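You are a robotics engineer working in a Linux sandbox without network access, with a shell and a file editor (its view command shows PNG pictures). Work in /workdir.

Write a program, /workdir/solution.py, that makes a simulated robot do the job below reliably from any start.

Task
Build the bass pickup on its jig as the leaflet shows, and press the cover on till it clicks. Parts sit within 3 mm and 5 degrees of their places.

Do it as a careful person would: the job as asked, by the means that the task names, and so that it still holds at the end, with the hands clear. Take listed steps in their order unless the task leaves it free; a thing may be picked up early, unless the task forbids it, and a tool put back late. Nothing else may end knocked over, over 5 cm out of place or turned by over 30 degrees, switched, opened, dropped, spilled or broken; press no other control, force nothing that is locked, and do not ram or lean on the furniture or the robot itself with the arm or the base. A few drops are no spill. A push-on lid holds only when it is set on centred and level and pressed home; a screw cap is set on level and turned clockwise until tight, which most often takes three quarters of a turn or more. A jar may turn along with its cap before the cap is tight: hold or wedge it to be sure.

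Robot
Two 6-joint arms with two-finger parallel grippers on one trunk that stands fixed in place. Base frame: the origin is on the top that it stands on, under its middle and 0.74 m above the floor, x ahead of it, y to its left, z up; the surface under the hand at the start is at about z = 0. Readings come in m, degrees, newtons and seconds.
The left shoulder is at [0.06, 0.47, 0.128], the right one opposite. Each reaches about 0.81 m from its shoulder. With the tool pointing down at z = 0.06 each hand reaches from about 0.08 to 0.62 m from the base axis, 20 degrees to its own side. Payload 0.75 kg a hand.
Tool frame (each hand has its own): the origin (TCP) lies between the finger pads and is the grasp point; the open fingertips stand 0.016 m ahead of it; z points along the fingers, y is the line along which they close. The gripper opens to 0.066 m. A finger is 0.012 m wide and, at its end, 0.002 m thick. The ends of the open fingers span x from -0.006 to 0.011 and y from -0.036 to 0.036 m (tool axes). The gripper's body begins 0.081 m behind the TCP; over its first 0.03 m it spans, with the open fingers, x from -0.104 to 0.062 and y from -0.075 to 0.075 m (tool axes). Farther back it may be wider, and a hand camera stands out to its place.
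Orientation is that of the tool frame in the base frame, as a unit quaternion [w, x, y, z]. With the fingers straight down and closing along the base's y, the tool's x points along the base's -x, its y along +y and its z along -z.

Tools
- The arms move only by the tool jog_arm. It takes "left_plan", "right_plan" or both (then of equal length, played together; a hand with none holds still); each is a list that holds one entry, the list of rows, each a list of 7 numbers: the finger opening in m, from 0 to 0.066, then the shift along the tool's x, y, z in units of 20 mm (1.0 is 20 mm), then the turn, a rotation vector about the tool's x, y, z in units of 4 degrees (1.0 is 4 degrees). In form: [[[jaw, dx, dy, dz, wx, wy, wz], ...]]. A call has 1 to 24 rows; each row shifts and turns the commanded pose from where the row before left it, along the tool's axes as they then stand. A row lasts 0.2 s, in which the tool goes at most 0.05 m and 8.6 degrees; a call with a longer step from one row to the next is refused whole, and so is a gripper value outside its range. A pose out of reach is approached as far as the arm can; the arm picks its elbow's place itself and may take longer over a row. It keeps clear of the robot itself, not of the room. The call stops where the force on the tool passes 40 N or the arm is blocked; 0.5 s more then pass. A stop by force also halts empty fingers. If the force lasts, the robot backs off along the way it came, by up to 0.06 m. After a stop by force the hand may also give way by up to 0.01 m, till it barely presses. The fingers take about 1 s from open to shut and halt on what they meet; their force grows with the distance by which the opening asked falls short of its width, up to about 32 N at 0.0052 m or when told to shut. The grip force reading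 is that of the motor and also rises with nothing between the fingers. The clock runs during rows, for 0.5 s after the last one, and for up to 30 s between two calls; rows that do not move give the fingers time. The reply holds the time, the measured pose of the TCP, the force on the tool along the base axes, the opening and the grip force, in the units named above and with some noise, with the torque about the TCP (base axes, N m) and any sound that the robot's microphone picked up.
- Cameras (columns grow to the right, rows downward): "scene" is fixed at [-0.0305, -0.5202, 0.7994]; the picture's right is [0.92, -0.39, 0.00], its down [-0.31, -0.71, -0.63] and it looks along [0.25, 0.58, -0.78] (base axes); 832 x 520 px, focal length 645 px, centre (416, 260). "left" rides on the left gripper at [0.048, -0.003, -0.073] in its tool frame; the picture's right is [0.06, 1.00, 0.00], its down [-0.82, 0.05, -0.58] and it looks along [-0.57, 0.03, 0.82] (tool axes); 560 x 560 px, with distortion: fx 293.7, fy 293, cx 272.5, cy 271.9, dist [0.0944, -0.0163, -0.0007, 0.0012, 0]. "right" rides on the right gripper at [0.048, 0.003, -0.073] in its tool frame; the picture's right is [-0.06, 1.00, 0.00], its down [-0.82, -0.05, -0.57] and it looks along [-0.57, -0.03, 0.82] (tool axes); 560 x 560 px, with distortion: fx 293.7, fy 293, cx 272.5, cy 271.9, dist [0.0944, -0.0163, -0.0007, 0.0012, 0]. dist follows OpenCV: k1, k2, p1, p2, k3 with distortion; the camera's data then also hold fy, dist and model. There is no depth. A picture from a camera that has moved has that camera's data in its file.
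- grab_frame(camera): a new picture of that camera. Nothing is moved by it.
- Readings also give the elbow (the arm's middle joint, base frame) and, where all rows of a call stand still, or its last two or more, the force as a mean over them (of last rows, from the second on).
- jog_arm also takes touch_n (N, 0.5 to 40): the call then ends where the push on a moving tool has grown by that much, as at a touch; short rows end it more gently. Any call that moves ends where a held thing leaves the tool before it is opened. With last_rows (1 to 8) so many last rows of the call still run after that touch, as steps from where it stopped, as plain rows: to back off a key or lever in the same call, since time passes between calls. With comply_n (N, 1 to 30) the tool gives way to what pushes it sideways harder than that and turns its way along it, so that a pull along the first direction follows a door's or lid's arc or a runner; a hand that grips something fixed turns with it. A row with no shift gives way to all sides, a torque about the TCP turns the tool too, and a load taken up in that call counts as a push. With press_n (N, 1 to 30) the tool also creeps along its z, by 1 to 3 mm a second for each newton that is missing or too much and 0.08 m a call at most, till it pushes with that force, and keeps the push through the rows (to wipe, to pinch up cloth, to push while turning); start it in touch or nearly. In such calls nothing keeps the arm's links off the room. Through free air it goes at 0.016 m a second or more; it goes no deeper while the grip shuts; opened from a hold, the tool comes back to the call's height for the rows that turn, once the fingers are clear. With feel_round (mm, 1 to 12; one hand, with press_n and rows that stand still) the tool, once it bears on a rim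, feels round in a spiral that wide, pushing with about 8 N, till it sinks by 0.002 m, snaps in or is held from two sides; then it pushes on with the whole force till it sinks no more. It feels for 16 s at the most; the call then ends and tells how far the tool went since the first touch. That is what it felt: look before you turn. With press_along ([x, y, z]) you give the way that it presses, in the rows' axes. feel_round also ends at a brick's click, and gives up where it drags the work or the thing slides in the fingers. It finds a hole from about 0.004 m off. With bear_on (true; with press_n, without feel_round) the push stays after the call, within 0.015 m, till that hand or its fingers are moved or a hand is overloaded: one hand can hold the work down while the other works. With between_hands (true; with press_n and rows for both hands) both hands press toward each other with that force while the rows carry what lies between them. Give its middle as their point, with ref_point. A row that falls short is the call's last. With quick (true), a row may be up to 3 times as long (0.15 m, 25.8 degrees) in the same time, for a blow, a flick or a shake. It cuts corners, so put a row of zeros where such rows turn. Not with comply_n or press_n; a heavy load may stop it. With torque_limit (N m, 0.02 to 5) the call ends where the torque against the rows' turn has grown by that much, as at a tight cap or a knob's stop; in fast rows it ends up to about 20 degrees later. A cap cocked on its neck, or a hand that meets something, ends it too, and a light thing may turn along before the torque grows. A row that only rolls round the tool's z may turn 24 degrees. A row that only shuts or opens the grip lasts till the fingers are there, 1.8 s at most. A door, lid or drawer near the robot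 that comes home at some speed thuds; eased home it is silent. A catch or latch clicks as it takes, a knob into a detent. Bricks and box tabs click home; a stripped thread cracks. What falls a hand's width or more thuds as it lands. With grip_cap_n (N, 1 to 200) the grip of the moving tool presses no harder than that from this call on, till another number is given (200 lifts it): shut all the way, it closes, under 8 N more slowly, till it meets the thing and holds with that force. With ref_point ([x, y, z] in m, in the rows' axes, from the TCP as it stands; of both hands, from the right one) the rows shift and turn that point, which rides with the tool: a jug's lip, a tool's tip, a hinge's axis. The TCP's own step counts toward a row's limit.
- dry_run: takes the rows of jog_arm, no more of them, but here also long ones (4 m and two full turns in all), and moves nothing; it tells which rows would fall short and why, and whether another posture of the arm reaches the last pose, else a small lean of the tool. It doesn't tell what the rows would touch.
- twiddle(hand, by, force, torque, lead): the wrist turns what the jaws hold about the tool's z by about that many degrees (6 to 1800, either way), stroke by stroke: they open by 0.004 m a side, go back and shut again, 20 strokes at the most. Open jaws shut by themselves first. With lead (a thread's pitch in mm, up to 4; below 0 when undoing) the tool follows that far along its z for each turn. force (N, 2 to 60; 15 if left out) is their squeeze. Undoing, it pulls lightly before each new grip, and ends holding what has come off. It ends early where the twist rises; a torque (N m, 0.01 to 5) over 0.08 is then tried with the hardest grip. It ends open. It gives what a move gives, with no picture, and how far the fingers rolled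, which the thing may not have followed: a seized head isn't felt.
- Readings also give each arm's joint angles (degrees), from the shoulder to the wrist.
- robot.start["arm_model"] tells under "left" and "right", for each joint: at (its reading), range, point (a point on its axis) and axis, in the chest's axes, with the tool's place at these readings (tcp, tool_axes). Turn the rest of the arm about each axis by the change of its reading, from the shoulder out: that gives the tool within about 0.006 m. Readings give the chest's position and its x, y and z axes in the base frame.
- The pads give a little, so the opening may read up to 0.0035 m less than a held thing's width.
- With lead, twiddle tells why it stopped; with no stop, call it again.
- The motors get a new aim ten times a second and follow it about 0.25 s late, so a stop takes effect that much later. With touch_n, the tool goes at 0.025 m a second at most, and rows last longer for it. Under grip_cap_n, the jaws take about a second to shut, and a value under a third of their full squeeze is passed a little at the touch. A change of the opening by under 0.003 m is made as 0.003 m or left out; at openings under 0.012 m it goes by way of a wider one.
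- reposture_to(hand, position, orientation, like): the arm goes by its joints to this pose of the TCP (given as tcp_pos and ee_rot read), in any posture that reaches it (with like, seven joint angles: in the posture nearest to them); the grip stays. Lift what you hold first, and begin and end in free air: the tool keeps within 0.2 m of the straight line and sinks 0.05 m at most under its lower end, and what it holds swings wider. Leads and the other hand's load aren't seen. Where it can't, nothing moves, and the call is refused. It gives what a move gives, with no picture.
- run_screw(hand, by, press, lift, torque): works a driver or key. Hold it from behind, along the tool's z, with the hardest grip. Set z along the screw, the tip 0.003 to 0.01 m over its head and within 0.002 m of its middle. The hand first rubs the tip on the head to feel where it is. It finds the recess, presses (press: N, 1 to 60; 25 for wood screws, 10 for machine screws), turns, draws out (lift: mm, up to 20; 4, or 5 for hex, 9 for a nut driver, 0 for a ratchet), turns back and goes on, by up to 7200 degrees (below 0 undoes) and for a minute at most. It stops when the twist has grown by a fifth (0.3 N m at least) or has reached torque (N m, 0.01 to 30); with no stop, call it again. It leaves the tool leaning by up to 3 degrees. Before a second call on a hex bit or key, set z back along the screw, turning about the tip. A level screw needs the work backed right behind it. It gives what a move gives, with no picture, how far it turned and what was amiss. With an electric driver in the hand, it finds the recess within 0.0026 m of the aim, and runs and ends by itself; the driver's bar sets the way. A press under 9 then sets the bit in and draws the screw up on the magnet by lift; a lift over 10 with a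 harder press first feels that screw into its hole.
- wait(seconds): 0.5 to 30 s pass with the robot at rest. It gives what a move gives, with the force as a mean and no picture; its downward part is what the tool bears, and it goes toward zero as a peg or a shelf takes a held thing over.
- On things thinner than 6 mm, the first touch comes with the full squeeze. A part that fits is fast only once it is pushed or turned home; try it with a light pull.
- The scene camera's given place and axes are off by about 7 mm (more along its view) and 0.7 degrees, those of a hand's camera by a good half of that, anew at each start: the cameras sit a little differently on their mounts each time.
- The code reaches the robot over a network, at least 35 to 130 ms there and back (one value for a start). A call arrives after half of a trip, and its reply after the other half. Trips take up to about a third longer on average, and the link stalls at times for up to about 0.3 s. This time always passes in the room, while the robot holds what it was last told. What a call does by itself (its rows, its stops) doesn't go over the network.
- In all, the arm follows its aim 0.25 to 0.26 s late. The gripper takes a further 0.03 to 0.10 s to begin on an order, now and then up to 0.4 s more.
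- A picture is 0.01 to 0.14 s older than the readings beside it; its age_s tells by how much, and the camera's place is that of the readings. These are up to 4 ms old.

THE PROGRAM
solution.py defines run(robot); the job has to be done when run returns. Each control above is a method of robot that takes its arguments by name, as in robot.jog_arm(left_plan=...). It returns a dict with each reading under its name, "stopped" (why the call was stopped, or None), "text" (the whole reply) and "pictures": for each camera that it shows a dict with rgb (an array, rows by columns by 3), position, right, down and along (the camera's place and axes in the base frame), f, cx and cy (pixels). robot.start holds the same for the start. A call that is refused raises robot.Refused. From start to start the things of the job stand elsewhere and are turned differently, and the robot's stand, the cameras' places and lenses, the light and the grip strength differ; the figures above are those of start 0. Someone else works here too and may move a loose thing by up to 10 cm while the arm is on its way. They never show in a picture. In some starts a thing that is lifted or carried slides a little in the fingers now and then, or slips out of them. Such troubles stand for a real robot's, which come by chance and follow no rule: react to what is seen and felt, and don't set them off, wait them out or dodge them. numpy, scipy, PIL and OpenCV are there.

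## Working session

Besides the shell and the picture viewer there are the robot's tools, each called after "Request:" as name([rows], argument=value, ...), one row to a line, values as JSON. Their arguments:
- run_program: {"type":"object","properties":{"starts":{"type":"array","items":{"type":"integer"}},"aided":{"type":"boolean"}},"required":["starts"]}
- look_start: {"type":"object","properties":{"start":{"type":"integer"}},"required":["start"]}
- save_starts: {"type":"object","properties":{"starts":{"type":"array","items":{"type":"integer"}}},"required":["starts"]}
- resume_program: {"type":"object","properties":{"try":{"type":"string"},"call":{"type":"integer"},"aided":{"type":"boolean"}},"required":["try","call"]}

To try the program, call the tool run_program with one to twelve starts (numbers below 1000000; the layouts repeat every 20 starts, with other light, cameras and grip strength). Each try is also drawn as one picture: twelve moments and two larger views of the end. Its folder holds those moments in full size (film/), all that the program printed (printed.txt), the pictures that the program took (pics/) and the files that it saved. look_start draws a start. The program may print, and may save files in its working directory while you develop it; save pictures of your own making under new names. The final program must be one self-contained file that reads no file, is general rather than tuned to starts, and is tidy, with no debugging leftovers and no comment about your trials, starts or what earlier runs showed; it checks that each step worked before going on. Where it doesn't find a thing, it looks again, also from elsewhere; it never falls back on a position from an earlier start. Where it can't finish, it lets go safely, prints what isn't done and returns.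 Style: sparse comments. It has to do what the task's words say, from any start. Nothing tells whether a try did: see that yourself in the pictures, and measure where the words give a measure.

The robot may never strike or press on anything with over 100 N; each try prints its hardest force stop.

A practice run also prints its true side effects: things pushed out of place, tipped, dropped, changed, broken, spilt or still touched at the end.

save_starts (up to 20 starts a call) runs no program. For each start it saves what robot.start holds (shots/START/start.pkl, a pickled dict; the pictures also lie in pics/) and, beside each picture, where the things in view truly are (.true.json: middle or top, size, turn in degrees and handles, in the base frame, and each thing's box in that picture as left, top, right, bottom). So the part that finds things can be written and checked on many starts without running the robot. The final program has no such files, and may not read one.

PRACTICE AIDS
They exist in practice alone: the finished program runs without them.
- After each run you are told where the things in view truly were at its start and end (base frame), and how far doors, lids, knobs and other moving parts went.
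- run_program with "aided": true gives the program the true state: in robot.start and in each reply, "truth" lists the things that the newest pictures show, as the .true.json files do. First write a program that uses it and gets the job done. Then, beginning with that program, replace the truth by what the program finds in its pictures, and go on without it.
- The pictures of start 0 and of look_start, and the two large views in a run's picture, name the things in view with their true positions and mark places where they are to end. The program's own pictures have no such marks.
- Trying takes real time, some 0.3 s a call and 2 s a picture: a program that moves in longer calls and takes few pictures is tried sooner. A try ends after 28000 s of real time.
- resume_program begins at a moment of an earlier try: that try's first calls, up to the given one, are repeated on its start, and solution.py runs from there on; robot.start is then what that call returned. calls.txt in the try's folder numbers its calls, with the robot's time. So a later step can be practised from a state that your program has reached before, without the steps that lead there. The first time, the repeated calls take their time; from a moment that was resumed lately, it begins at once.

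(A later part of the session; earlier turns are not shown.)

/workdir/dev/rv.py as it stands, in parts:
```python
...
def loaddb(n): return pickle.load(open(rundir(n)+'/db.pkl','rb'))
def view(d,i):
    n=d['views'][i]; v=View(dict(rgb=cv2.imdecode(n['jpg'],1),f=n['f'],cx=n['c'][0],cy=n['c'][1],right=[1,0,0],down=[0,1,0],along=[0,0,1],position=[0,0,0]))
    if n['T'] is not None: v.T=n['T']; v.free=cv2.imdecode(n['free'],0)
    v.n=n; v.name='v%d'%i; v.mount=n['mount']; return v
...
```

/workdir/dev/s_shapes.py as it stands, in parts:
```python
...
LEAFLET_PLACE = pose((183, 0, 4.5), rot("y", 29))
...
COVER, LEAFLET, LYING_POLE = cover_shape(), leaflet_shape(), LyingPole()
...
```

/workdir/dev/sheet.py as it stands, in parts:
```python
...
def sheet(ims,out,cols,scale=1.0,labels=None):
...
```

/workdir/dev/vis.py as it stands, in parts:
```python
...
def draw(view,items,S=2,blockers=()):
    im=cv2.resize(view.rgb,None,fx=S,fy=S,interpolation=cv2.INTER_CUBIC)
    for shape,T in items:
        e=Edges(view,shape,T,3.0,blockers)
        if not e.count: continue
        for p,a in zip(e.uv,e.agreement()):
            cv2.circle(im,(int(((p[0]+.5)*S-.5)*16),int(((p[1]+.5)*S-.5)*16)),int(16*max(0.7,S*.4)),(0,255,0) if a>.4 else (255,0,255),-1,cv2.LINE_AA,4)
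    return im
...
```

Request:
run_program(starts=[160,161,162,163,164,165,166,167,169,170,173,179])

```text
start 160: the program ran to its end; ended at 508 s after 366 calls; force stops 0; side effects: none; picture: runs/039_start160/film.png
truly, at the start (base frame, m): pickup baseplate middle [0.206, 0.21, 0.027], turned -90.0 degrees; bar magnet middle [0.281, 0.21, 0.023], turned -90.0 degrees; pickup coil middle [0.376, -0.058, 0.019], turned 179.0 degrees; pickup coil middle [0.378, 0.072, 0.019], turned 76.0 degrees; pole piece middle [0.122, -0.152, 0.01], turned -112.0 degrees; pole piece middle [0.163, -0.157, 0.023], turned 127.0 degrees; pole piece middle [0.268, 0.121, 0.023], turned -24.0 degrees; pole piece middle [0.151, -0.263, 0.01], turned 145.0 degrees; pole piece middle [0.141, 0.128, 0.01], turned -85.0 degrees; pole piece middle [0.137, -0.205, 0.01], turned -171.0 degrees; pole piece middle [0.277, -0.137, 0.023], turned 17.0 degrees; pole piece middle [0.144, -0.237, 0.01], turned 33.0 degrees; pickup cover middle [0.345, -0.233, 0.023], turned -2.0 degrees; pickup jig middle [0.251, 0.005, 0.026], turned -90.0 degrees; bass pickup leaflet middle [0.537, 0.02, 0.133], turned -89.0 degrees; pickup work board middle [0.276, 0.005, 0.011], turned -90.0 degrees
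truly, at the end (base frame, m): pickup baseplate middle [0.252, 0.006, 0.037], turned -90.0 degrees; pickup coil middle [0.263, 0.005, 0.044], turned -90.0 degrees; pickup coil middle [0.24, 0.006, 0.044], turned 90.0 degrees; pole piece middle [0.263, 0.015, 0.043], turned 165.0 degrees; pole piece middle [0.263, -0.004, 0.043], turned 133.0 degrees; pole piece middle [0.24, 0.015, 0.043], turned -26.0 degrees; pole piece middle [0.24, -0.004, 0.043], turned -148.0 degrees; pole piece middle [0.24, 0.034, 0.043], turned -111.0 degrees; pole piece middle [0.264, 0.034, 0.043], turned -157.0 degrees; pole piece middle [0.263, -0.023, 0.043], turned 46.0 degrees; pole piece middle [0.24, -0.023, 0.043], turned 84.0 degrees; pickup cover middle [0.252, 0.006, 0.042], turned 90.0 degrees; flannel middle [0.365, 0.433, 0.02], its own corners [[0.36, 0.536, 0.001], [0.299, 0.426, 0.002], [0.37, 0.309, 0.014], [0.435, 0.53, 0.001]], 30% lying open; sanding block middle [0.626, -0.445, 0.015], turned -15.0 degrees; tall glass middle [0.614, -0.624, 0.075], turned -90.0 degrees
The pickup is built and its cover has clicked on.

start 161: the program ran to its end; ended at 568 s after 408 calls; force stops 0; side effects: none; picture: runs/039_start161/film.png
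truly, at the start (base frame, m): pickup baseplate middle [0.206, 0.21, 0.027], turned -90.0 degrees; bar magnet middle [0.281, 0.21, 0.023], turned -90.0 degrees; pickup coil middle [0.378, -0.069, 0.019], turned 56.0 degrees; pickup coil middle [0.318, 0.115, 0.019], turned -163.0 degrees; pole piece middle [0.179, -0.18, 0.023], turned 19.0 degrees; pole piece middle [0.28, -0.149, 0.023], turned -108.0 degrees; pole piece middle [0.128, -0.143, 0.01], turned -53.0 degrees; pole piece middle [0.286, -0.264, 0.023], turned 149.0 degrees; pole piece middle [0.224, 0.129, 0.023], turned 64.0 degrees; pole piece middle [0.277, -0.098, 0.023], turned 80.0 degrees; pole piece middle [0.153, 0.109, 0.01], turned -26.0 degrees; pole piece middle [0.144, -0.262, 0.01], turned 129.0 degrees; pickup cover middle [0.364, -0.201, 0.023], turned -36.0 degrees; pickup jig middle [0.251, 0.005, 0.026], turned -90.0 degrees; pickup work board middle [0.276, 0.005, 0.011], turned -90.0 degrees; bass pickup leaflet middle [0.536, 0.005, 0.133], turned -90.0 degrees
truly, at the end (base frame, m): pickup baseplate middle [0.251, 0.006, 0.037], turned -90.0 degrees; pickup coil middle [0.263, 0.006, 0.044], turned 90.0 degrees; pickup coil middle [0.24, 0.006, 0.044], turned 90.0 degrees; pole piece middle [0.263, 0.015, 0.043], turned 64.0 degrees; pole piece middle [0.263, -0.004, 0.043], turned -76.0 degrees; pole piece middle [0.24, -0.023, 0.043], turned -92.0 degrees; pole piece middle [0.264, 0.034, 0.043], turned -151.0 degrees; pole piece middle [0.24, 0.015, 0.043], turned 54.0 degrees; pole piece middle [0.263, -0.023, 0.043], turned 104.0 degrees; pole piece middle [0.24, 0.034, 0.043], turned 2.0 degrees; pole piece middle [0.24, -0.004, 0.043], turned -175.0 degrees; pickup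 cover middle [0.251, 0.006, 0.042], turned 90.0 degrees; flannel middle [0.365, 0.433, 0.02], its own corners [[0.36, 0.536, 0.001], [0.299, 0.426, 0.002], [0.37, 0.309, 0.014], [0.435, 0.53, 0.001]], 30% lying open; sanding block middle [0.626, -0.445, 0.015], turned -15.0 degrees; tall glass middle [0.614, -0.624, 0.075], turned -90.0 degrees
The pickup is built and its cover has clicked on.

start 162: the program ran to its end; ended at 629 s after 427 calls; force stops 0; side effects: none; picture: runs/039_start162/film.png
truly, at the start (base frame, m): pickup baseplate middle [0.206, 0.21, 0.027], turned -90.0 degrees; bar magnet middle [0.281, 0.21, 0.023], turned -90.0 degrees; pickup coil middle [0.361, 0.208, 0.019], turned -55.0 degrees; pickup coil middle [0.372, -0.022, 0.019], turned -120.0 degrees; pole piece middle [0.272, -0.141, 0.023], turned 40.0 degrees; pole piece middle [0.111, -0.142, 0.01], turned -17.0 degrees; pole piece middle [0.127, 0.129, 0.01], turned -39.0 degrees; pole piece middle [0.345, -0.286, 0.005], turned -1.0 degrees; pole piece middle [0.165, -0.118, 0.023], turned 69.0 degrees; pole piece middle [0.253, -0.091, 0.023], turned -89.0 degrees; pole piece middle [0.187, -0.083, 0.023], turned 47.0 degrees; pole piece middle [0.275, -0.263, 0.023], turned -95.0 degrees; pickup cover middle [0.354, -0.196, 0.023], turned 117.0 degrees; pickup jig middle [0.251, 0.005, 0.026], turned -90.0 degrees; pickup work board middle [0.276, 0.005, 0.011], turned -90.0 degrees; bass pickup leaflet middle [0.527, 0.027, 0.133], turned -93.0 degrees
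truly, at the end (base frame, m): pickup baseplate middle [0.251, 0.006, 0.037], turned -90.0 degrees; pickup coil middle [0.239, 0.006, 0.044], turned -90.0 degrees; pickup coil middle [0.263, 0.006, 0.044], turned -90.0 degrees; pole piece middle [0.263, -0.023, 0.043], turned 75.0 degrees; pole piece middle [0.239, -0.004, 0.043], turned -56.0 degrees; pole piece middle [0.239, 0.016, 0.043], turned 12.0 degrees; pole piece middle [0.239, 0.035, 0.043], turned -123.0 degrees; pole piece middle [0.262, 0.034, 0.043], turned 92.0 degrees; pole piece middle [0.263, -0.004, 0.043], turned -77.0 degrees; pole piece middle [0.263, 0.015, 0.043], turned 64.0 degrees; pole piece middle [0.239, -0.022, 0.043], turned -27.0 degrees; pickup cover middle [0.251, 0.006, 0.042], turned 90.0 degrees; flannel middle [0.365, 0.433, 0.02], its own corners [[0.36, 0.536, 0.001], [0.299, 0.426, 0.002], [0.37, 0.309, 0.014], [0.435, 0.53, 0.001]], 30% lying open; sanding block middle [0.626, -0.445, 0.015], turned -15.0 degrees; tall glass middle [0.614, -0.624, 0.075], turned -90.0 degrees
The pickup is built and its cover has clicked on.

start 163: the program ran to its end; ended at 753 s after 530 calls; force stops 0; side effects: none; picture: runs/039_start163/film.png
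truly, at the start (base frame, m): pickup baseplate middle [0.206, 0.21, 0.027], turned -90.0 degrees; bar magnet middle [0.281, 0.21, 0.023], turned -90.0 degrees; pickup coil middle [0.339, 0.136, 0.019], turned 127.0 degrees; pickup coil middle [0.376, 0.011, 0.019], turned -63.0 degrees; pole piece middle [0.182, 0.076, 0.023], turned 37.0 degrees; pole piece middle [0.257, -0.091, 0.023], turned 144.0 degrees; pole piece middle [0.115, -0.105, 0.01], turned -15.0 degrees; pole piece middle [0.224, -0.286, 0.005], turned 180.0 degrees; pole piece middle [0.198, -0.092, 0.023], turned -150.0 degrees; pole piece middle [0.15, -0.139, 0.005], turned -91.0 degrees; pole piece middle [0.164, -0.183, 0.023], turned 23.0 degrees; pole piece middle [0.275, -0.281, 0.01], turned 14.0 degrees; pickup cover middle [0.328, -0.228, 0.023], turned 179.0 degrees; pickup jig middle [0.251, 0.005, 0.026], turned -90.0 degrees; pickup work board middle [0.276, 0.005, 0.011], turned -90.0 degrees; bass pickup leaflet middle [0.529, -0.057, 0.133], turned -89.0 degrees
truly, at the end (base frame, m): pickup baseplate middle [0.251, 0.006, 0.037], turned -90.0 degrees; bar magnet middle [0.252, 0.005, 0.035], turned -90.0 degrees; pickup coil middle [0.24, 0.006, 0.044], turned 90.0 degrees; pickup coil middle [0.263, 0.006, 0.044], turned -90.0 degrees; pole piece middle [0.263, -0.023, 0.043], turned 44.0 degrees; pole piece middle [0.263, -0.004, 0.043], turned 136.0 degrees; pole piece middle [0.24, -0.004, 0.043], turned -91.0 degrees; pole piece middle [0.24, 0.015, 0.043], turned -114.0 degrees; pole piece middle [0.263, 0.015, 0.043], turned -135.0 degrees; pole piece middle [0.24, 0.034, 0.043], turned 149.0 degrees; pole piece middle [0.263, 0.035, 0.043], turned 48.0 degrees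; pole piece middle [0.24, -0.023, 0.043], turned 74.0 degrees; pickup cover middle [0.251, 0.006, 0.042], turned -90.0 degrees; flannel middle [0.365, 0.433, 0.02], its own corners [[0.36, 0.536, 0.001], [0.299, 0.426, 0.002], [0.37, 0.309, 0.014], [0.435, 0.53, 0.001]], 30% lying open; art brush middle [0.629, -0.61, 0.125], turned 5.0 degrees; sanding block middle [0.626, -0.445, 0.015], turned -15.0 degrees
The pickup is built and its cover has clicked on.

start 164: the program ran to its end; ended at 705 s after 457 calls; force stops 0; side effects: none; picture: runs/039_start164/film.png
truly, at the start (base frame, m): pickup baseplate middle [0.206, 0.21, 0.027], turned -90.0 degrees; bar magnet middle [0.281, 0.21, 0.023], turned -90.0 degrees; pickup coil middle [0.483, 0.268, 0.006], turned -146.0 degrees; pickup coil middle [0.413, 0.092, 0.011], turned 92.0 degrees; pole piece middle [0.125, -0.151, 0.01], turned 175.0 degrees; pole piece middle [0.177, -0.116, 0.023], turned 61.0 degrees; pole piece middle [0.121, -0.128, 0.01], turned 92.0 degrees; pole piece middle [0.284, -0.177, 0.023], turned 64.0 degrees; pole piece middle [0.179, -0.051, 0.023], turned 59.0 degrees; pole piece middle [0.228, 0.126, 0.023], turned 45.0 degrees; pole piece middle [0.248, -0.202, 0.023], turned -90.0 degrees; pole piece middle [0.155, -0.244, 0.01], turned -114.0 degrees; pickup cover middle [0.34, -0.248, 0.023], turned -34.0 degrees; pickup jig middle [0.251, 0.005, 0.026], turned -90.0 degrees; pickup work board middle [0.276, 0.005, 0.011], turned -90.0 degrees; bass pickup leaflet middle [0.529, -0.003, 0.133], turned -91.0 degrees
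truly, at the end (base frame, m): pickup baseplate middle [0.251, 0.006, 0.037], turned -90.0 degrees; bar magnet middle [0.252, 0.006, 0.035], turned -90.0 degrees; pickup coil middle [0.263, 0.006, 0.044], turned 90.0 degrees; pickup coil middle [0.24, 0.006, 0.044], turned 90.0 degrees; pole piece middle [0.24, 0.016, 0.043], turned 20.0 degrees; pole piece middle [0.263, 0.016, 0.043], turned 100.0 degrees; pole piece middle [0.263, -0.003, 0.043], turned 44.0 degrees; pole piece middle [0.263, -0.022, 0.043], turned 44.0 degrees; pole piece middle [0.263, 0.035, 0.043], turned -44.0 degrees; pickup cover middle [0.251, 0.006, 0.042], turned 90.0 degrees; flannel middle [0.365, 0.433, 0.02], its own corners [[0.36, 0.536, 0.001], [0.299, 0.426, 0.002], [0.37, 0.309, 0.014], [0.435, 0.53, 0.001]], 30% lying open; sanding block middle [0.626, -0.445, 0.015], turned -15.0 degrees; tall glass middle [0.614, -0.624, 0.075], turned -90.0 degrees; bass pickup leaflet middle [0.515, -0.083, 0.133], turned -82.0 degrees
The pickup is built and its cover has clicked on.

start 165: the program ran to its end; ended at 568 s after 411 calls; force stops 0; side effects: none; picture: runs/039_start165/film.png
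truly, at the start (base frame, m): pickup baseplate middle [0.156, 0.16, 0.027], turned -90.0 degrees; bar magnet middle [0.231, 0.16, 0.023], turned -90.0 degrees; pickup coil middle [0.304, 0.17, 0.019], turned -90.0 degrees; pickup coil middle [0.317, 0.059, 0.019], turned -91.0 degrees; pole piece middle [0.178, -0.142, 0.023], turned -156.0 degrees; pole piece middle [0.124, -0.224, 0.023], turned -34.0 degrees; pole piece middle [0.1, -0.25, 0.01], turned -55.0 degrees; pole piece middle [0.154, -0.288, 0.023], turned -90.0 degrees; pole piece middle [0.127, 0.004, 0.023], turned -30.0 degrees; pole piece middle [0.098, -0.205, 0.01], turned 58.0 degrees; pole piece middle [0.17, 0.053, 0.023], turned 35.0 degrees; pole piece middle [0.276, -0.331, 0.01], turned -14.0 degrees; pickup cover middle [0.169, -0.344, 0.018], turned -13.0 degrees; flannel middle [0.315, 0.383, 0.02], its own corners [[0.31, 0.486, 0.001], [0.249, 0.376, 0.002], [0.32, 0.259, 0.014], [0.385, 0.48, 0.001]], 30% lying open; glue bottle middle [0.586, 0.685, 0.088], turned -70.0 degrees; sanding block middle [0.576, -0.495, 0.015], turned -15.0 degrees
truly, at the end (base frame, m): pickup baseplate middle [0.201, -0.044, 0.037], turned -90.0 degrees; pickup coil middle [0.213, -0.044, 0.044], turned -90.0 degrees; pickup coil middle [0.19, -0.044, 0.044], turned -90.0 degrees; pole piece middle [0.213, -0.054, 0.043], turned -146.0 degrees; pole piece middle [0.213, -0.035, 0.043], turned -52.0 degrees; pole piece middle [0.189, -0.054, 0.043], turned -150.0 degrees; pole piece middle [0.212, -0.016, 0.043], turned -60.0 degrees; pole piece middle [0.19, -0.016, 0.043], turned 46.0 degrees; pole piece middle [0.189, -0.073, 0.043], turned 131.0 degrees; pole piece middle [0.213, -0.073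, 0.043], turned 60.0 degrees; pole piece middle [0.189, -0.035, 0.043], turned 60.0 degrees; pickup cover middle [0.201, -0.044, 0.042], turned 90.0 degrees; flannel middle [0.315, 0.383, 0.02], its own corners [[0.31, 0.486, 0.001], [0.249, 0.376, 0.002], [0.32, 0.259, 0.014], [0.385, 0.48, 0.001]], 30% lying open; sanding block middle [0.576, -0.495, 0.015], turned -15.0 degrees; tall glass middle [0.565, -0.673, 0.075], turned -90.0 degrees; glue bottle middle [0.586, 0.685, 0.088], turned -70.0 degrees
The pickup is built and its cover has clicked on.

start 166: the program ran to its end; ended at 815 s after 533 calls; force stops 0; side effects: none; picture: runs/039_start166/film.png
truly, at the start (base frame, m): pickup baseplate middle [0.206, 0.11, 0.027], turned -90.0 degrees; bar magnet middle [0.281, 0.11, 0.023], turned -90.0 degrees; pickup coil middle [0.354, 0.12, 0.019], turned -90.0 degrees; pickup coil middle [0.378, 0.011, 0.019], turned -108.0 degrees; pole piece middle [0.241, -0.199, 0.023], turned -28.0 degrees; pole piece middle [0.117, -0.272, 0.01], turned 94.0 degrees; pole piece middle [0.196, -0.207, 0.023], turned 66.0 degrees; pole piece middle [0.14, -0.378, 0.01], turned -82.0 degrees; pole piece middle [0.143, -0.249, 0.01], turned -54.0 degrees; pole piece middle [0.174, -0.249, 0.023], turned 134.0 degrees; pole piece middle [0.152, -0.29, 0.01], turned 148.0 degrees; pole piece middle [0.402, -0.346, 0.005], turned -88.0 degrees; pickup cover middle [0.351, -0.272, 0.023], turned 38.0 degrees; flannel middle [0.365, 0.333, 0.02], its own corners [[0.36, 0.436, 0.001], [0.299, 0.326, 0.002], [0.37, 0.209, 0.014], [0.435, 0.43, 0.001]], 30% lying open; pickup jig middle [0.251, -0.095, 0.026], turned -90.0 degrees; pickup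 work board middle [0.276, -0.095, 0.011], turned -90.0 degrees
truly, at the end (base frame, m): pickup baseplate middle [0.251, -0.095, 0.037], turned -90.0 degrees; bar magnet middle [0.25, -0.095, 0.035], turned -90.0 degrees; pickup coil middle [0.262, -0.095, 0.044], turned -90.0 degrees; pickup coil middle [0.239, -0.095, 0.044], turned -90.0 degrees; pole piece middle [0.262, -0.124, 0.043], turned -25.0 degrees; pole piece middle [0.239, -0.105, 0.043], turned 110.0 degrees; pole piece middle [0.262, -0.105, 0.043], turned 73.0 degrees; pole piece middle [0.14, -0.378, 0.01], turned -82.0 degrees; pole piece middle [0.261, -0.066, 0.043], turned -47.0 degrees; pole piece middle [0.262, -0.086, 0.043], turned 159.0 degrees; pole piece middle [0.239, -0.124, 0.043], turned -169.0 degrees; pole piece middle [0.239, -0.086, 0.043], turned 137.0 degrees; pickup cover middle [0.351, -0.272, 0.023], turned 38.0 degrees; flannel middle [0.365, 0.333, 0.02], its own corners [[0.36, 0.436, 0.001], [0.299, 0.326, 0.002], [0.37, 0.209, 0.014], [0.435, 0.43, 0.001]], 30% lying open; bass pickup leaflet middle [0.531, -0.126, 0.133], turned -85.0 degrees; sanding block middle [0.626, -0.545, 0.015], turned -15.0 degrees
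Not done: 1 of 8 pole not in place, 1 of 1 cover not in place, cover not clicked on

start 167: the program ran to its end; ended at 622 s after 433 calls; force stops 0; side effects: none; picture: runs/039_start167/film.png
truly, at the start (base frame, m): pickup baseplate middle [0.206, 0.21, 0.027], turned -90.0 degrees; bar magnet middle [0.281, 0.21, 0.023], turned -90.0 degrees; pickup coil middle [0.387, 0.261, 0.019], turned 40.0 degrees; pickup coil middle [0.367, -0.148, 0.019], turned 117.0 degrees; pole piece middle [0.175, -0.111, 0.023], turned 95.0 degrees; pole piece middle [0.165, -0.136, 0.023], turned -13.0 degrees; pole piece middle [0.259, 0.106, 0.023], turned -97.0 degrees; pole piece middle [0.401, -0.213, 0.005], turned -89.0 degrees; pole piece middle [0.28, -0.173, 0.023], turned -65.0 degrees; pole piece middle [0.107, -0.163, 0.01], turned 68.0 degrees; pole piece middle [0.139, -0.191, 0.01], turned 159.0 degrees; pole piece middle [0.164, -0.266, 0.023], turned 22.0 degrees; pickup cover middle [0.314, -0.295, 0.019], turned 127.0 degrees; pickup jig middle [0.251, 0.005, 0.026], turned -90.0 degrees; bass pickup leaflet middle [0.525, -0.007, 0.133], turned -91.0 degrees; pickup work board middle [0.276, 0.005, 0.011], turned -90.0 degrees
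truly, at the end (base frame, m): pickup baseplate middle [0.251, 0.006, 0.037], turned -90.0 degrees; pickup coil middle [0.239, 0.006, 0.044], turned -90.0 degrees; pickup coil middle [0.262, 0.006, 0.044], turned 90.0 degrees; pole piece middle [0.262, -0.004, 0.043], turned 117.0 degrees; pole piece middle [0.262, 0.015, 0.043], turned 4.0 degrees; pole piece middle [0.239, -0.004, 0.043], turned -121.0 degrees; pole piece middle [0.239, 0.034, 0.043], turned 64.0 degrees; pole piece middle [0.262, -0.023, 0.043], turned -43.0 degrees; pole piece middle [0.239, 0.015, 0.043], turned 31.0 degrees; pole piece middle [0.262, 0.035, 0.043], turned 178.0 degrees; pole piece middle [0.239, -0.023, 0.043], turned 64.0 degrees; pickup cover middle [0.251, 0.006, 0.042], turned -90.0 degrees; flannel middle [0.365, 0.433, 0.02], its own corners [[0.36, 0.536, 0.001], [0.299, 0.426, 0.002], [0.37, 0.309, 0.014], [0.435, 0.53, 0.001]], 30% lying open; sanding block middle [0.626, -0.445, 0.015], turned -15.0 degrees; tall glass middle [0.614, -0.624, 0.075], turned -90.0 degrees
The pickup is built and its cover has clicked on.

start 169: the program ran to its end; ended at 620 s after 424 calls; force stops 0; side effects: none; picture: runs/039_start169/film.png
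truly, at the start (base frame, m): pickup baseplate middle [0.106, 0.16, 0.027], turned -90.0 degrees; bar magnet middle [0.181, 0.16, 0.023], turned -90.0 degrees; pickup coil middle [0.211, 0.071, 0.019], turned 170.0 degrees; pickup coil middle [0.282, -0.048, 0.019], turned 108.0 degrees; pole piece middle [0.005, -0.195, 0.01], turned -76.0 degrees; pole piece middle [0.119, -0.151, 0.023], turned -56.0 degrees; pole piece middle [0.051, -0.175, 0.005], turned -90.0 degrees; pole piece middle [0.183, -0.255, 0.023], turned 97.0 degrees; pole piece middle [0.015, -0.237, 0.01], turned 41.0 degrees; pole piece middle [0.082, -0.176, 0.023], turned -158.0 degrees; pole piece middle [0.045, -0.244, 0.01], turned -93.0 degrees; pole piece middle [0.142, -0.324, 0.023], turned 2.0 degrees; pickup cover middle [0.231, -0.339, 0.02], turned 54.0 degrees; bass pickup leaflet middle [0.427, -0.056, 0.133], turned -90.0 degrees; pickup jig middle [0.151, -0.045, 0.026], turned -90.0 degrees; pickup work board middle [0.176, -0.045, 0.011], turned -90.0 degrees
truly, at the end (base frame, m): pickup baseplate middle [0.151, -0.044, 0.037], turned -90.0 degrees; pickup coil middle [0.14, -0.044, 0.044], turned 90.0 degrees; pole piece middle [0.14, -0.035, 0.043], turned -120.0 degrees; pole piece middle [0.163, -0.073, 0.043], turned -91.0 degrees; pole piece middle [0.14, -0.016, 0.043], turned -137.0 degrees; pole piece middle [0.163, -0.054, 0.043], turned 149.0 degrees; pole piece middle [0.14, -0.054, 0.043], turned -20.0 degrees; pole piece middle [0.163, -0.016, 0.043], turned 159.0 degrees; pole piece middle [0.14, -0.073, 0.043], turned -163.0 degrees; pole piece middle [0.163, -0.035, 0.043], turned 20.0 degrees; pickup cover middle [0.151, -0.044, 0.042], turned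 89.0 degrees; flannel middle [0.265, 0.383, 0.02], its own corners [[0.26, 0.486, 0.001], [0.199, 0.376, 0.002], [0.27, 0.259, 0.014], [0.335, 0.48, 0.001]], 30% lying open; sanding block middle [0.526, -0.495, 0.015], turned -15.0 degrees; art brush middle [0.521, -0.693, 0.126], turned -72.0 degrees; art brush middle [0.531, -0.687, 0.126], turned -40.0 degrees; tall glass middle [0.514, -0.674, 0.075], turned -90.0 degrees
The pickup is built and its cover has clicked on.

start 170: the program ran to its end; ended at 672 s after 443 calls; force stops 0; side effects: none; picture: runs/039_start170/film.png
truly, at the start (base frame, m): pickup baseplate middle [0.206, 0.21, 0.027], turned -90.0 degrees; bar magnet middle [0.281, 0.21, 0.023], turned -90.0 degrees; pickup coil middle [0.404, 0.159, 0.006], turned -90.0 degrees; pickup coil middle [0.336, -0.134, 0.019], turned -168.0 degrees; pole piece middle [0.27, -0.202, 0.023], turned -94.0 degrees; pole piece middle [0.269, -0.113, 0.023], turned -67.0 degrees; pole piece middle [0.139, -0.164, 0.01], turned 64.0 degrees; pole piece middle [0.151, -0.217, 0.005], turned 86.0 degrees; pole piece middle [0.149, -0.128, 0.01], turned 142.0 degrees; pole piece middle [0.179, -0.131, 0.023], turned -49.0 degrees; pole piece middle [0.129, -0.201, 0.01], turned -147.0 degrees; pole piece middle [0.147, -0.262, 0.01], turned -76.0 degrees; pickup cover middle [0.27, -0.289, 0.018], turned -6.0 degrees; pickup jig middle [0.251, 0.005, 0.026], turned -90.0 degrees; pickup work board middle [0.276, 0.005, 0.011], turned -90.0 degrees; bass pickup leaflet middle [0.534, -0.032, 0.133], turned -91.0 degrees
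truly, at the end (base frame, m): pickup baseplate middle [0.251, 0.006, 0.037], turned -90.0 degrees; bar magnet middle [0.251, 0.005, 0.035], turned -90.0 degrees; pickup coil middle [0.263, 0.006, 0.044], turned -90.0 degrees; pickup coil middle [0.24, 0.006, 0.044], turned -90.0 degrees; pole piece middle [0.263, -0.003, 0.043], turned -69.0 degrees; pole piece middle [0.263, -0.023, 0.043], turned -73.0 degrees; pole piece middle [0.24, 0.034, 0.043], turned -91.0 degrees; pole piece middle [0.263, 0.016, 0.043], turned -43.0 degrees; pole piece middle [0.24, 0.015, 0.043], turned -16.0 degrees; pickup cover middle [0.251, 0.006, 0.042], turned 90.0 degrees; flannel middle [0.365, 0.433, 0.02], its own corners [[0.36, 0.536, 0.001], [0.299, 0.426, 0.002], [0.37, 0.309, 0.014], [0.435, 0.53, 0.001]], 30% lying open; sanding block middle [0.626, -0.445, 0.015], turned -15.0 degrees; tall glass middle [0.614, -0.624, 0.075], turned -90.0 degrees
The pickup is built and its cover has clicked on.

start 173: the program ran to its end; ended at 1046 s after 659 calls; force stops 0; side effects: none; picture: runs/039_start173/film.png
truly, at the start (base frame, m): pickup baseplate middle [0.106, 0.21, 0.027], turned -90.0 degrees; bar magnet middle [0.181, 0.21, 0.023], turned -90.0 degrees; pickup coil middle [0.285, 0.25, 0.019], turned 171.0 degrees; pickup coil middle [0.281, -0.001, 0.019], turned 138.0 degrees; pole piece middle [0.025, 0.128, 0.01], turned -17.0 degrees; pole piece middle [0.081, -0.058, 0.023], turned 1.0 degrees; pole piece middle [0.073, -0.177, 0.023], turned 2.0 degrees; pole piece middle [0.162, -0.297, 0.01], turned -43.0 degrees; pole piece middle [0.074, -0.113, 0.023], turned -23.0 degrees; pole piece middle [0.141, -0.103, 0.023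], turned -35.0 degrees; pole piece middle [0.178, -0.093, 0.023], turned -76.0 degrees; pole piece middle [0.153, -0.26, 0.023], turned 103.0 degrees; pickup cover middle [0.046, -0.291, 0.017], turned -176.0 degrees; bass pickup leaflet middle [0.436, 0.005, 0.133], turned -90.0 degrees; pickup jig middle [0.151, 0.005, 0.026], turned -90.0 degrees; pickup work board middle [0.176, 0.005, 0.011], turned -90.0 degrees
truly, at the end (base frame, m): pickup baseplate middle [0.151, 0.007, 0.037], turned -90.0 degrees; bar magnet middle [0.151, 0.006, 0.035], turned -89.0 degrees; pickup coil middle [0.162, 0.007, 0.044], turned 90.0 degrees; pickup coil middle [0.14, 0.007, 0.044], turned 90.0 degrees; pole piece middle [0.139, 0.035, 0.043], turned 31.0 degrees; pole piece middle [0.139, -0.003, 0.043], turned -41.0 degrees; pole piece middle [0.139, 0.016, 0.043], turned -13.0 degrees; pole piece middle [0.162, 0.035, 0.043], turned -105.0 degrees; pole piece middle [0.139, -0.022, 0.043], turned -60.0 degrees; pole piece middle [0.162, -0.003, 0.043], turned -24.0 degrees; pole piece middle [0.162, -0.022, 0.043], turned -34.0 degrees; pole piece middle [0.162, 0.016, 0.043], turned 64.0 degrees; pickup cover middle [0.151, 0.007, 0.042], turned 90.0 degrees; flannel middle [0.265, 0.433, 0.02], its own corners [[0.26, 0.536, 0.001], [0.199, 0.426, 0.002], [0.27, 0.309, 0.014], [0.335, 0.53, 0.001]], 30% lying open; art brush middle [0.529, -0.61, 0.125], turned 5.0 degrees; art brush middle [0.536, -0.62, 0.126], turned 9.0 degrees
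The pickup is built and its cover has clicked on.

start 179: the program ran to its end; ended at 545 s after 384 calls; force stops 0; side effects: none; picture: runs/039_start179/film.png
truly, at the start (base frame, m): pickup baseplate middle [0.206, 0.21, 0.027], turned -90.0 degrees; bar magnet middle [0.281, 0.21, 0.023], turned -90.0 degrees; pickup coil middle [0.375, 0.239, 0.019], turned -73.0 degrees; pickup coil middle [0.37, -0.039, 0.019], turned 18.0 degrees; pole piece middle [0.218, -0.089, 0.023], turned 18.0 degrees; pole piece middle [0.182, 0.046, 0.023], turned 3.0 degrees; pole piece middle [0.254, -0.098, 0.023], turned -61.0 degrees; pole piece middle [0.29, -0.252, 0.023], turned -110.0 degrees; pole piece middle [0.12, -0.186, 0.01], turned -22.0 degrees; pole piece middle [0.171, 0.124, 0.023], turned 113.0 degrees; pole piece middle [0.106, -0.159, 0.01], turned -46.0 degrees; pickup cover middle [0.38, -0.195, 0.023], turned -3.0 degrees; pickup jig middle [0.251, 0.005, 0.026], turned -90.0 degrees; pickup work board middle [0.276, 0.005, 0.011], turned -90.0 degrees; bass pickup leaflet middle [0.536, 0.005, 0.133], turned -90.0 degrees; flannel middle [0.365, 0.433, 0.02], its own corners [[0.36, 0.536, 0.001], [0.299, 0.426, 0.002], [0.37, 0.309, 0.014], [0.435, 0.53, 0.001]], 30% lying open
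truly, at the end (base frame, m): pickup baseplate middle [0.252, 0.006, 0.037], turned -90.0 degrees; pickup coil middle [0.24, 0.006, 0.044], turned -90.0 degrees; pickup coil middle [0.263, 0.006, 0.044], turned 90.0 degrees; pole piece middle [0.263, -0.004, 0.043], turned 14.0 degrees; pole piece middle [0.24, 0.015, 0.043], turned 30.0 degrees; pole piece middle [0.263, -0.023, 0.043], turned -46.0 degrees; pole piece middle [0.264, 0.015, 0.043], turned -57.0 degrees; pole piece middle [0.24, -0.023, 0.043], turned -61.0 degrees; pole piece middle [0.24, -0.004, 0.043], turned 121.0 degrees; pole piece middle [0.24, 0.035, 0.043], turned -90.0 degrees; pole piece middle [0.264, 0.034, 0.043], turned -131.0 degrees; pickup cover middle [0.252, 0.006, 0.042], turned 90.0 degrees; flannel middle [0.365, 0.433, 0.02], its own corners [[0.36, 0.536, 0.001], [0.299, 0.426, 0.002], [0.37, 0.309, 0.014], [0.435, 0.53, 0.001]], 30% lying open; sanding block middle [0.626, -0.445, 0.015], turned -15.0 degrees; tall glass middle [0.614, -0.624, 0.075], turned -90.0 degrees
The pickup is built and its cover has clicked on.
```

```bash
cd /workdir/dev && mkdir -p src039 && cp s_*.py src039/ && ./trb 39; ./lg 39_166 s 330 | tail -22
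```

```text
== 160
 497.6   press [ 0.66  0.47 -0.36  1.66 -0.56 -0.07] [-4.0, -8.9, 31.6]
 507.8 REAL 578 {'reposture_to': 4, 'jog_arm': 364, 'grab_frame': 121} cpu 47
== 161
 131.2 STOP left stopped in row 15 (left hand): the held thing left the tool; the commanded pose is now the measured one []
 131.2 TROUBLE the left arm was stopped
 557.8   press [-0.54  0.33 -0.79  1.65 -0.54 -0.  ] [-3.7, -9.9, 32.4]
 567.9 REAL 689 {'reposture_to': 3, 'jog_arm': 448, 'grab_frame': 133} cpu 53
== 162
 617.7   press [-0.37  0.01 -0.35  1.15 -0.36  0.08] [-4.2, -11.7, 31.5]
 628.5 REAL 750 {'reposture_to': 3, 'jog_arm': 493, 'grab_frame': 140} cpu 58
== 163
  72.2 STOP left stopped in row 5 (left hand): the held thing left the tool; the commanded pose is now the measured one []
  72.2 TROUBLE the left arm was stopped
 743.0   press [ 0.69 -0.04 -0.9   1.28 -0.55  0.06] [-3.5, -9.8, 33.2]
 753.2 REAL 873 {'reposture_to': 4, 'jog_arm': 564, 'grab_frame': 160} cpu 82
== 164
 695.2   press [ 0.43  1.31 -0.45  1.5  -0.54  0.01] [-3.8, -8.9, 31.5]
 705.3 REAL 828 {'reposture_to': 2, 'jog_arm': 530, 'grab_frame': 151} cpu 92
== 165
 479.6 STOP right None ["row 3 (row 3: the arm would meet the robot's body; short by 0.004 m and 0.0 degrees)"]
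 479.6 TROUBLE the right arm was stopped
 558.1   press [-0.15  0.65 -0.63  1.06 -0.27 -0.12] [-5.0, -9.6, 30.6]
 567.5 REAL 681 {'reposture_to': 3, 'jog_arm': 436, 'grab_frame': 128} cpu 58
== 166
 373.7 STOP right None ["row 16 (row 16: the arm would meet the robot's body; short by 0.013 m and 1.0 degrees)"]
 373.7 TROUBLE the right arm was stopped
 390.8 TROUBLE the pole is not where it should be
 527.5 STOP right None ["row 1 (row 1: the arm would meet the robot's body; short by 0.004 m and 0.0 degrees)"]
 527.5 TROUBLE the right arm was stopped
 541.6 STOP right None ["row 21 (row 21: the arm would meet the robot's body; short by 0.001 m and 6.0 degrees)"]
 541.6 TROUBLE the right arm was stopped
 544.6 TROUBLE the pole is not where it should be
 582.1   press [ 0.35 -0.51 -5.84  0.2  -0.28  0.05] [0.7, -0.6, 8.4]
 596.1 TROUBLE the pole is not where it should be
 609.4 TROUBLE the pole is not where it should be
 646.5   press [ 0.29  0.74 -5.63 -0.02 -0.01 -0.  ] [0.9, 0.9, 7.6]
 660.1 TROUBLE the pole is not where it should be
 674.6 TROUBLE the pole is not where it should be
 710.7   press [-0.9   0.69 -5.37  0.38  0.01 -0.16] [0.6, 0.7, 7.1]
 724.4 TROUBLE the pole is not where it should be
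 736.5 TROUBLE the pole is not where it should be
 776.1   press [ 0.05 -0.15 -5.02  0.34 -0.11 -0.03] [0.3, -0.2, 8.2]
 789.9 TROUBLE the pole is not where it should be
 804.4 TROUBLE the pole is not where it should be
 814.6 REAL 970 {'reposture_to': 6, 'jog_arm': 586, 'grab_frame': 190} cpu 136
== 167
 612.0   press [ 1.32 -0.3  -0.6   1.32 -0.5  -0.18] [-3.5, -8.3, 31.8]
 621.8 REAL 729 {'reposture_to': 3, 'jog_arm': 462, 'grab_frame': 143} cpu 66
== 169
 610.4   press [-0.38  0.49 -0.91  1.03 -0.24  0.12] [-2.8, -11.8, 32.7]
 620.0 REAL 800 {'reposture_to': 3, 'jog_arm': 491, 'grab_frame': 148} cpu 83
== 170
 209.3   hooked [-1.1  -1.74  2.38 -0.38 -0.19  0.23] [ 9.   -0.04 -0.  ]
 661.6   press [ 0.13  1.89 -0.12  1.47 -0.5  -0.22] [-3.7, -9.6, 31.0]
 671.7 REAL 816 {'reposture_to': 3, 'jog_arm': 516, 'grab_frame': 145} cpu 84
== 173
 166.0 TROUBLE the coil is not where it should be
 239.4   press [ 0.6  -1.58  0.53 -0.52 -0.29 -0.03] [0.1, -1.3, 5.0]
 317.2   press [-0.9  -0.29 -0.72 -0.27  0.17  0.25] [-0.6, 0.2, 3.6]
 857.4   before release False [-0.03  4.77  9.11  0.48 -0.08 -0.56] [8.75 9.47]
 886.8   before release False [-0.26  1.89 15.8   0.6  -0.21 -0.05] [15.36 16.25]
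 920.0   before release False [ 1.64  0.66 14.51  0.44  0.02 -0.23] [14.18 14.84]
 949.6 TROUBLE the cover would not go in
1035.5   press [ 0.22  0.45 -0.31  1.39  0.23  0.07] [-2.1, -10.3, 29.7]
1045.7 REAL 1313 {'reposture_to': 3, 'jog_arm': 917, 'grab_frame': 208} cpu 128
== 179
 534.9   press [ 0.03  1.35 -0.68  1.15 -0.49  0.06] [-3.7, -10.0, 32.1]
 545.2 REAL 629 {'reposture_to': 3, 'jog_arm': 402, 'grab_frame': 131} cpu 49
 544.6 TROUBLE the pole is not where it should be
 566.0 STOCK [('cover', [101, -177, 23], '', 0.82), ('pole', [-11, 28, 47], '', 0.67), ('pole', [-111, -283, 10], '', 0.74)]
 582.1   press [ 0.35 -0.51 -5.84  0.2  -0.28  0.05] [0.7, -0.6, 8.4]
 596.1 TROUBLE the pole is not where it should be
 609.4 STOCK [('cover', [101, -177, 23], '', 0.82), ('pole', [-111, -283, 10], '', 0.74)]
 609.4 TROUBLE the pole is not where it should be
 630.3 STOCK [('cover', [101, -177, 23], '', 0.82), ('pole', [-11, 28, 46], '', 0.67), ('pole', [-111, -283, 10], '', 0.75)]
 646.5   press [ 0.29  0.74 -5.63 -0.02 -0.01 -0.  ] [0.9, 0.9, 7.6]
 660.1 TROUBLE the pole is not where it should be
 674.6 STOCK [('cover', [101, -177, 23], '', 0.82), ('pole', [-111, -283, 10], '', 0.75)]
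 674.6 TROUBLE the pole is not where it should be
 694.5 STOCK [('cover', [101, -177, 23], '', 0.82), ('pole', [-11, 28, 46], '', 0.66), ('pole', [-111, -283, 10], '', 0.73)]
 710.7   press [-0.9   0.69 -5.37  0.38  0.01 -0.16] [0.6, 0.7, 7.1]
 724.4 TROUBLE the pole is not where it should be
 736.5 STOCK [('cover', [101, -177, 23], '', 0.82), ('pole', [-111, -283, 10], '', 0.73)]
 736.5 TROUBLE the pole is not where it should be
 758.8 STOCK [('cover', [101, -177, 23], '', 0.82), ('pole', [-11, 28, 46], '', 0.75), ('pole', [-111, -283, 10], '', 0.75)]
 776.1   press [ 0.05 -0.15 -5.02  0.34 -0.11 -0.03] [0.3, -0.2, 8.2]
 789.9 TROUBLE the pole is not where it should be
 804.4 STOCK [('cover', [101, -177, 23], '', 0.82), ('pole', [-111, -283, 10], '', 0.75)]
 804.4 TROUBLE the pole is not where it should be
 814.6 REAL 970 {'reposture_to': 6, 'jog_arm': 586, 'grab_frame': 190} cpu 136
```

View /workdir/runs/039_start164/film.png

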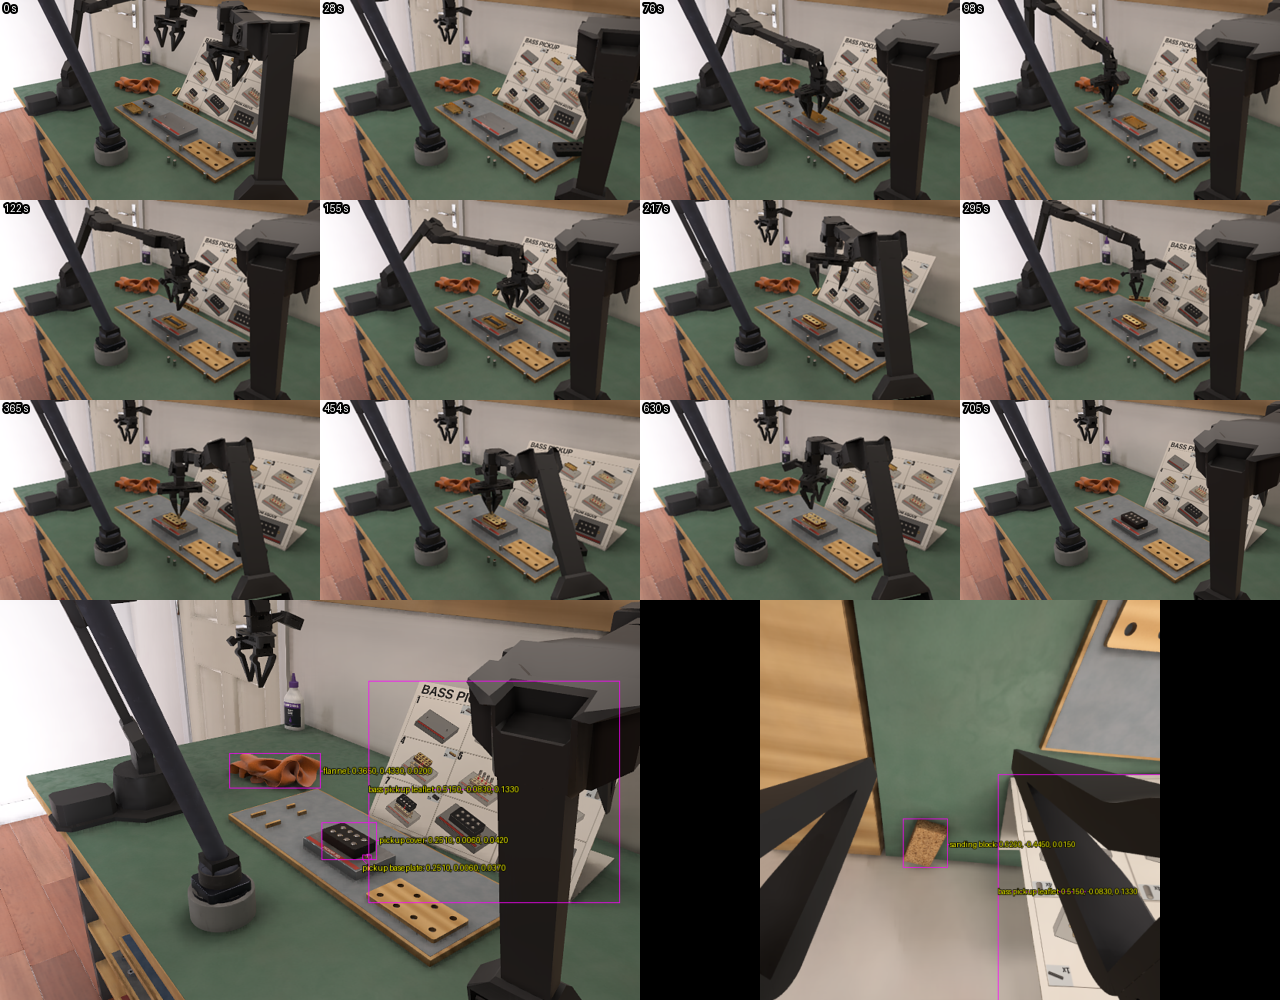

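```bash
cd /workdir/dev && ./lg 39_164 s 200 | head -8; cat > t35.py <<'E'
from rv import *
from s_find import *
d=loaddb(sys.argv[1]); lo,hi=map(float,sys.argv[2:4])
ids=[i for i,n in enumerate(d['views']) if lo<n['t']<hi and n['T'] is not None]
print([(i,round(d['views'][i]['t'])) for i in ids])
ims=[cv2.resize(draw(view(d,i),[(LEAFLET,LEAFLET_PLACE)],1),(280,280),interpolation=cv2.INTER_AREA) for i in ids]
sheet(ims[:20],'a.png',5,labels=ids[:20])
E
python3 t35.py 39_164 120 230
```

```text
  46.0 STOCK [('baseplate', [-45, 205, 24], '', 0.76), ('magnet', [30, 205, 24], '', 0.64), ('cover', [89, -253, 23], '', 0.88), ('pole', [-126, -156, 10], '', 0.81), ('pole', [-96, -249, 10], '', 0.8
  46.0 PLAN 0 baseplate [-44.72 205.08  24.27] left 0.11 to [ 0.  0. 31.] hold [ -0.   0. -90.]
  86.6 PLAN 1 magnet [ 30.49 205.43  23.52] left 0.17 to [ 0.   0.  32.9] hold [ -0.   0. -90.]
 122.3 PLAN 2 coil [163.02  87.1   11.18] left 0.72 to [108.85  -0.    23.9 ] hold [ 69.28  69.28 -69.28]
 156.6 PLAN 2 coil [97.06  0.59 19.58] left 0.12 to [-11.53   0.    37.65] hold [ -0.   0. -90.]
 245.8 STOCK [('cover', [89, -253, 23], '', 0.89), ('pole', [-126, -156, 10], '', 0.78), ('pole', [-96, -249, 10], '', 0.77), ('pole', [-74, -121, 23], '', 0.79), ('pole', [-130, -133, 10], '', 0.76),
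 245.8 PLAN 3 coil [232.77 263.13   7.05] left 6.23 to [11.53  0.   37.65] hold [-14.91  -3.94 -90.25]
 312.5 PLAN 4 pole [-22.86 121.33  23.38] left 0.24 to [ 11.53 -28.5   32.9 ] hold [ -0.   0. -75.]
[(28, 122), (29, 128), (30, 130), (31, 133), (32, 138), (33, 140), (34, 146), (35, 157), (36, 158), (37, 161), (38, 164), (39, 169), (40, 170), (41, 177), (42, 183), (43, 185), (44, 188), (45, 190), (46, 194), (47, 196), (48, 198), (49, 202), (50, 205), (51, 209), (52, 217), (53, 219), (54, 222), (55, 224), (56, 226), (57, 228)]
```

View /workdir/dev/a.png

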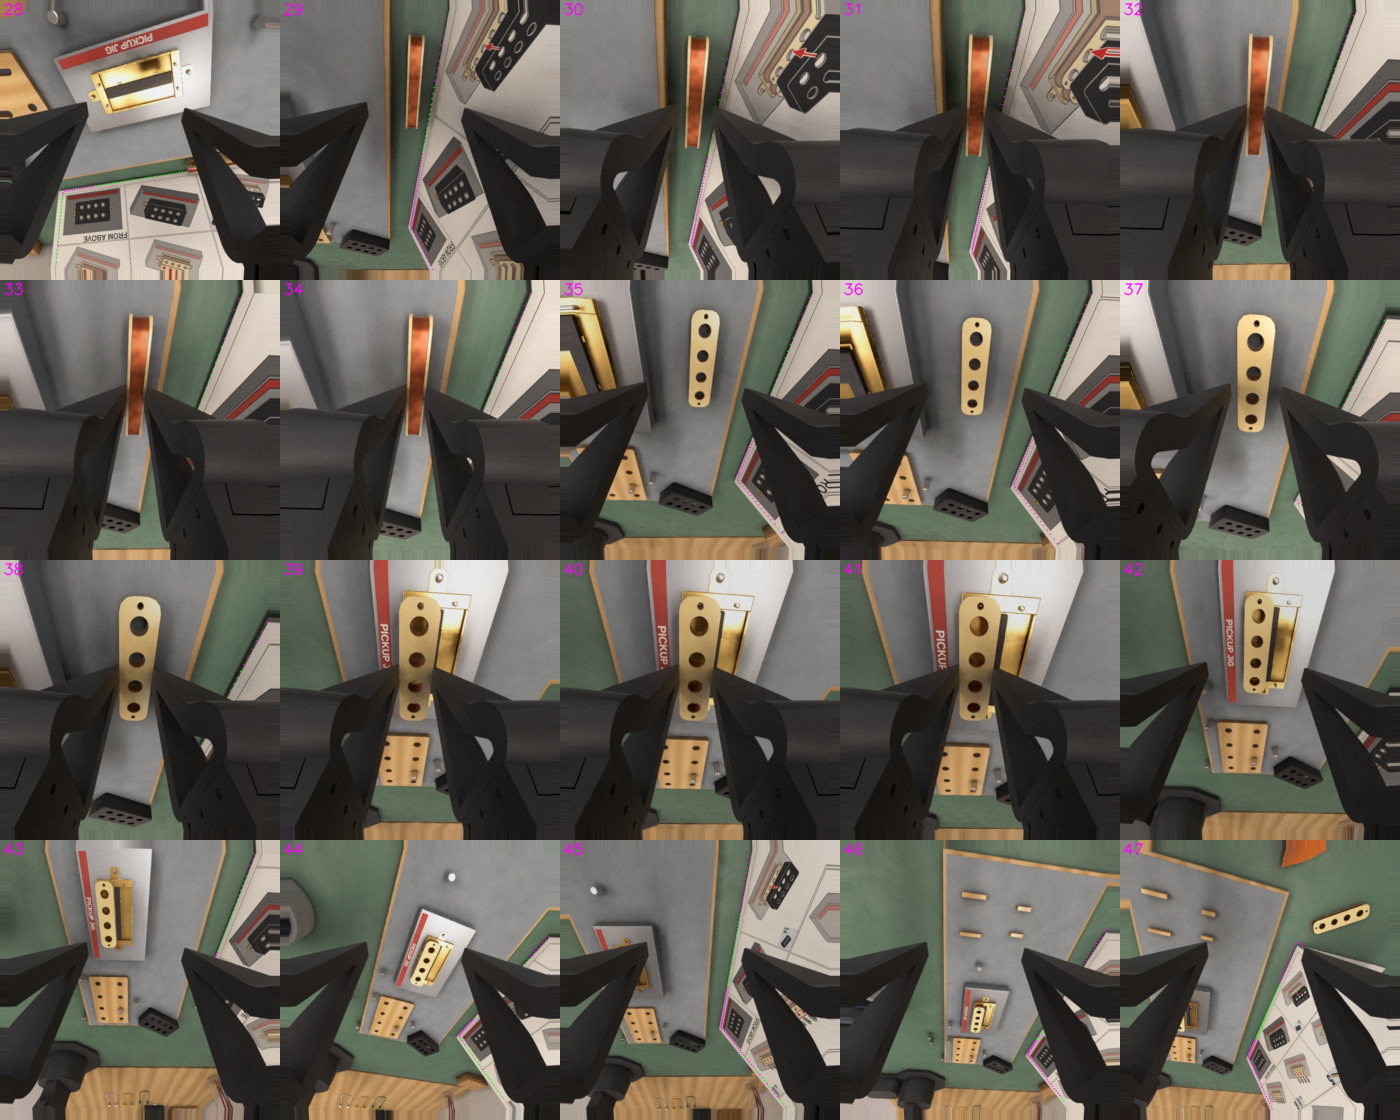

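```bash
cd /workdir/dev && python3 t35.py 39_164 195 312; ./lg 39_164 195 218 | cut -c1-200 | head -50
```

```text
[(47, 196), (48, 198), (49, 202), (50, 205), (51, 209), (52, 217), (53, 219), (54, 222), (55, 224), (56, 226), (57, 228), (58, 232), (59, 234), (60, 238), (61, 242), (62, 246), (63, 283), (64, 285), (65, 288), (66, 299), (67, 300), (68, 307)]
```

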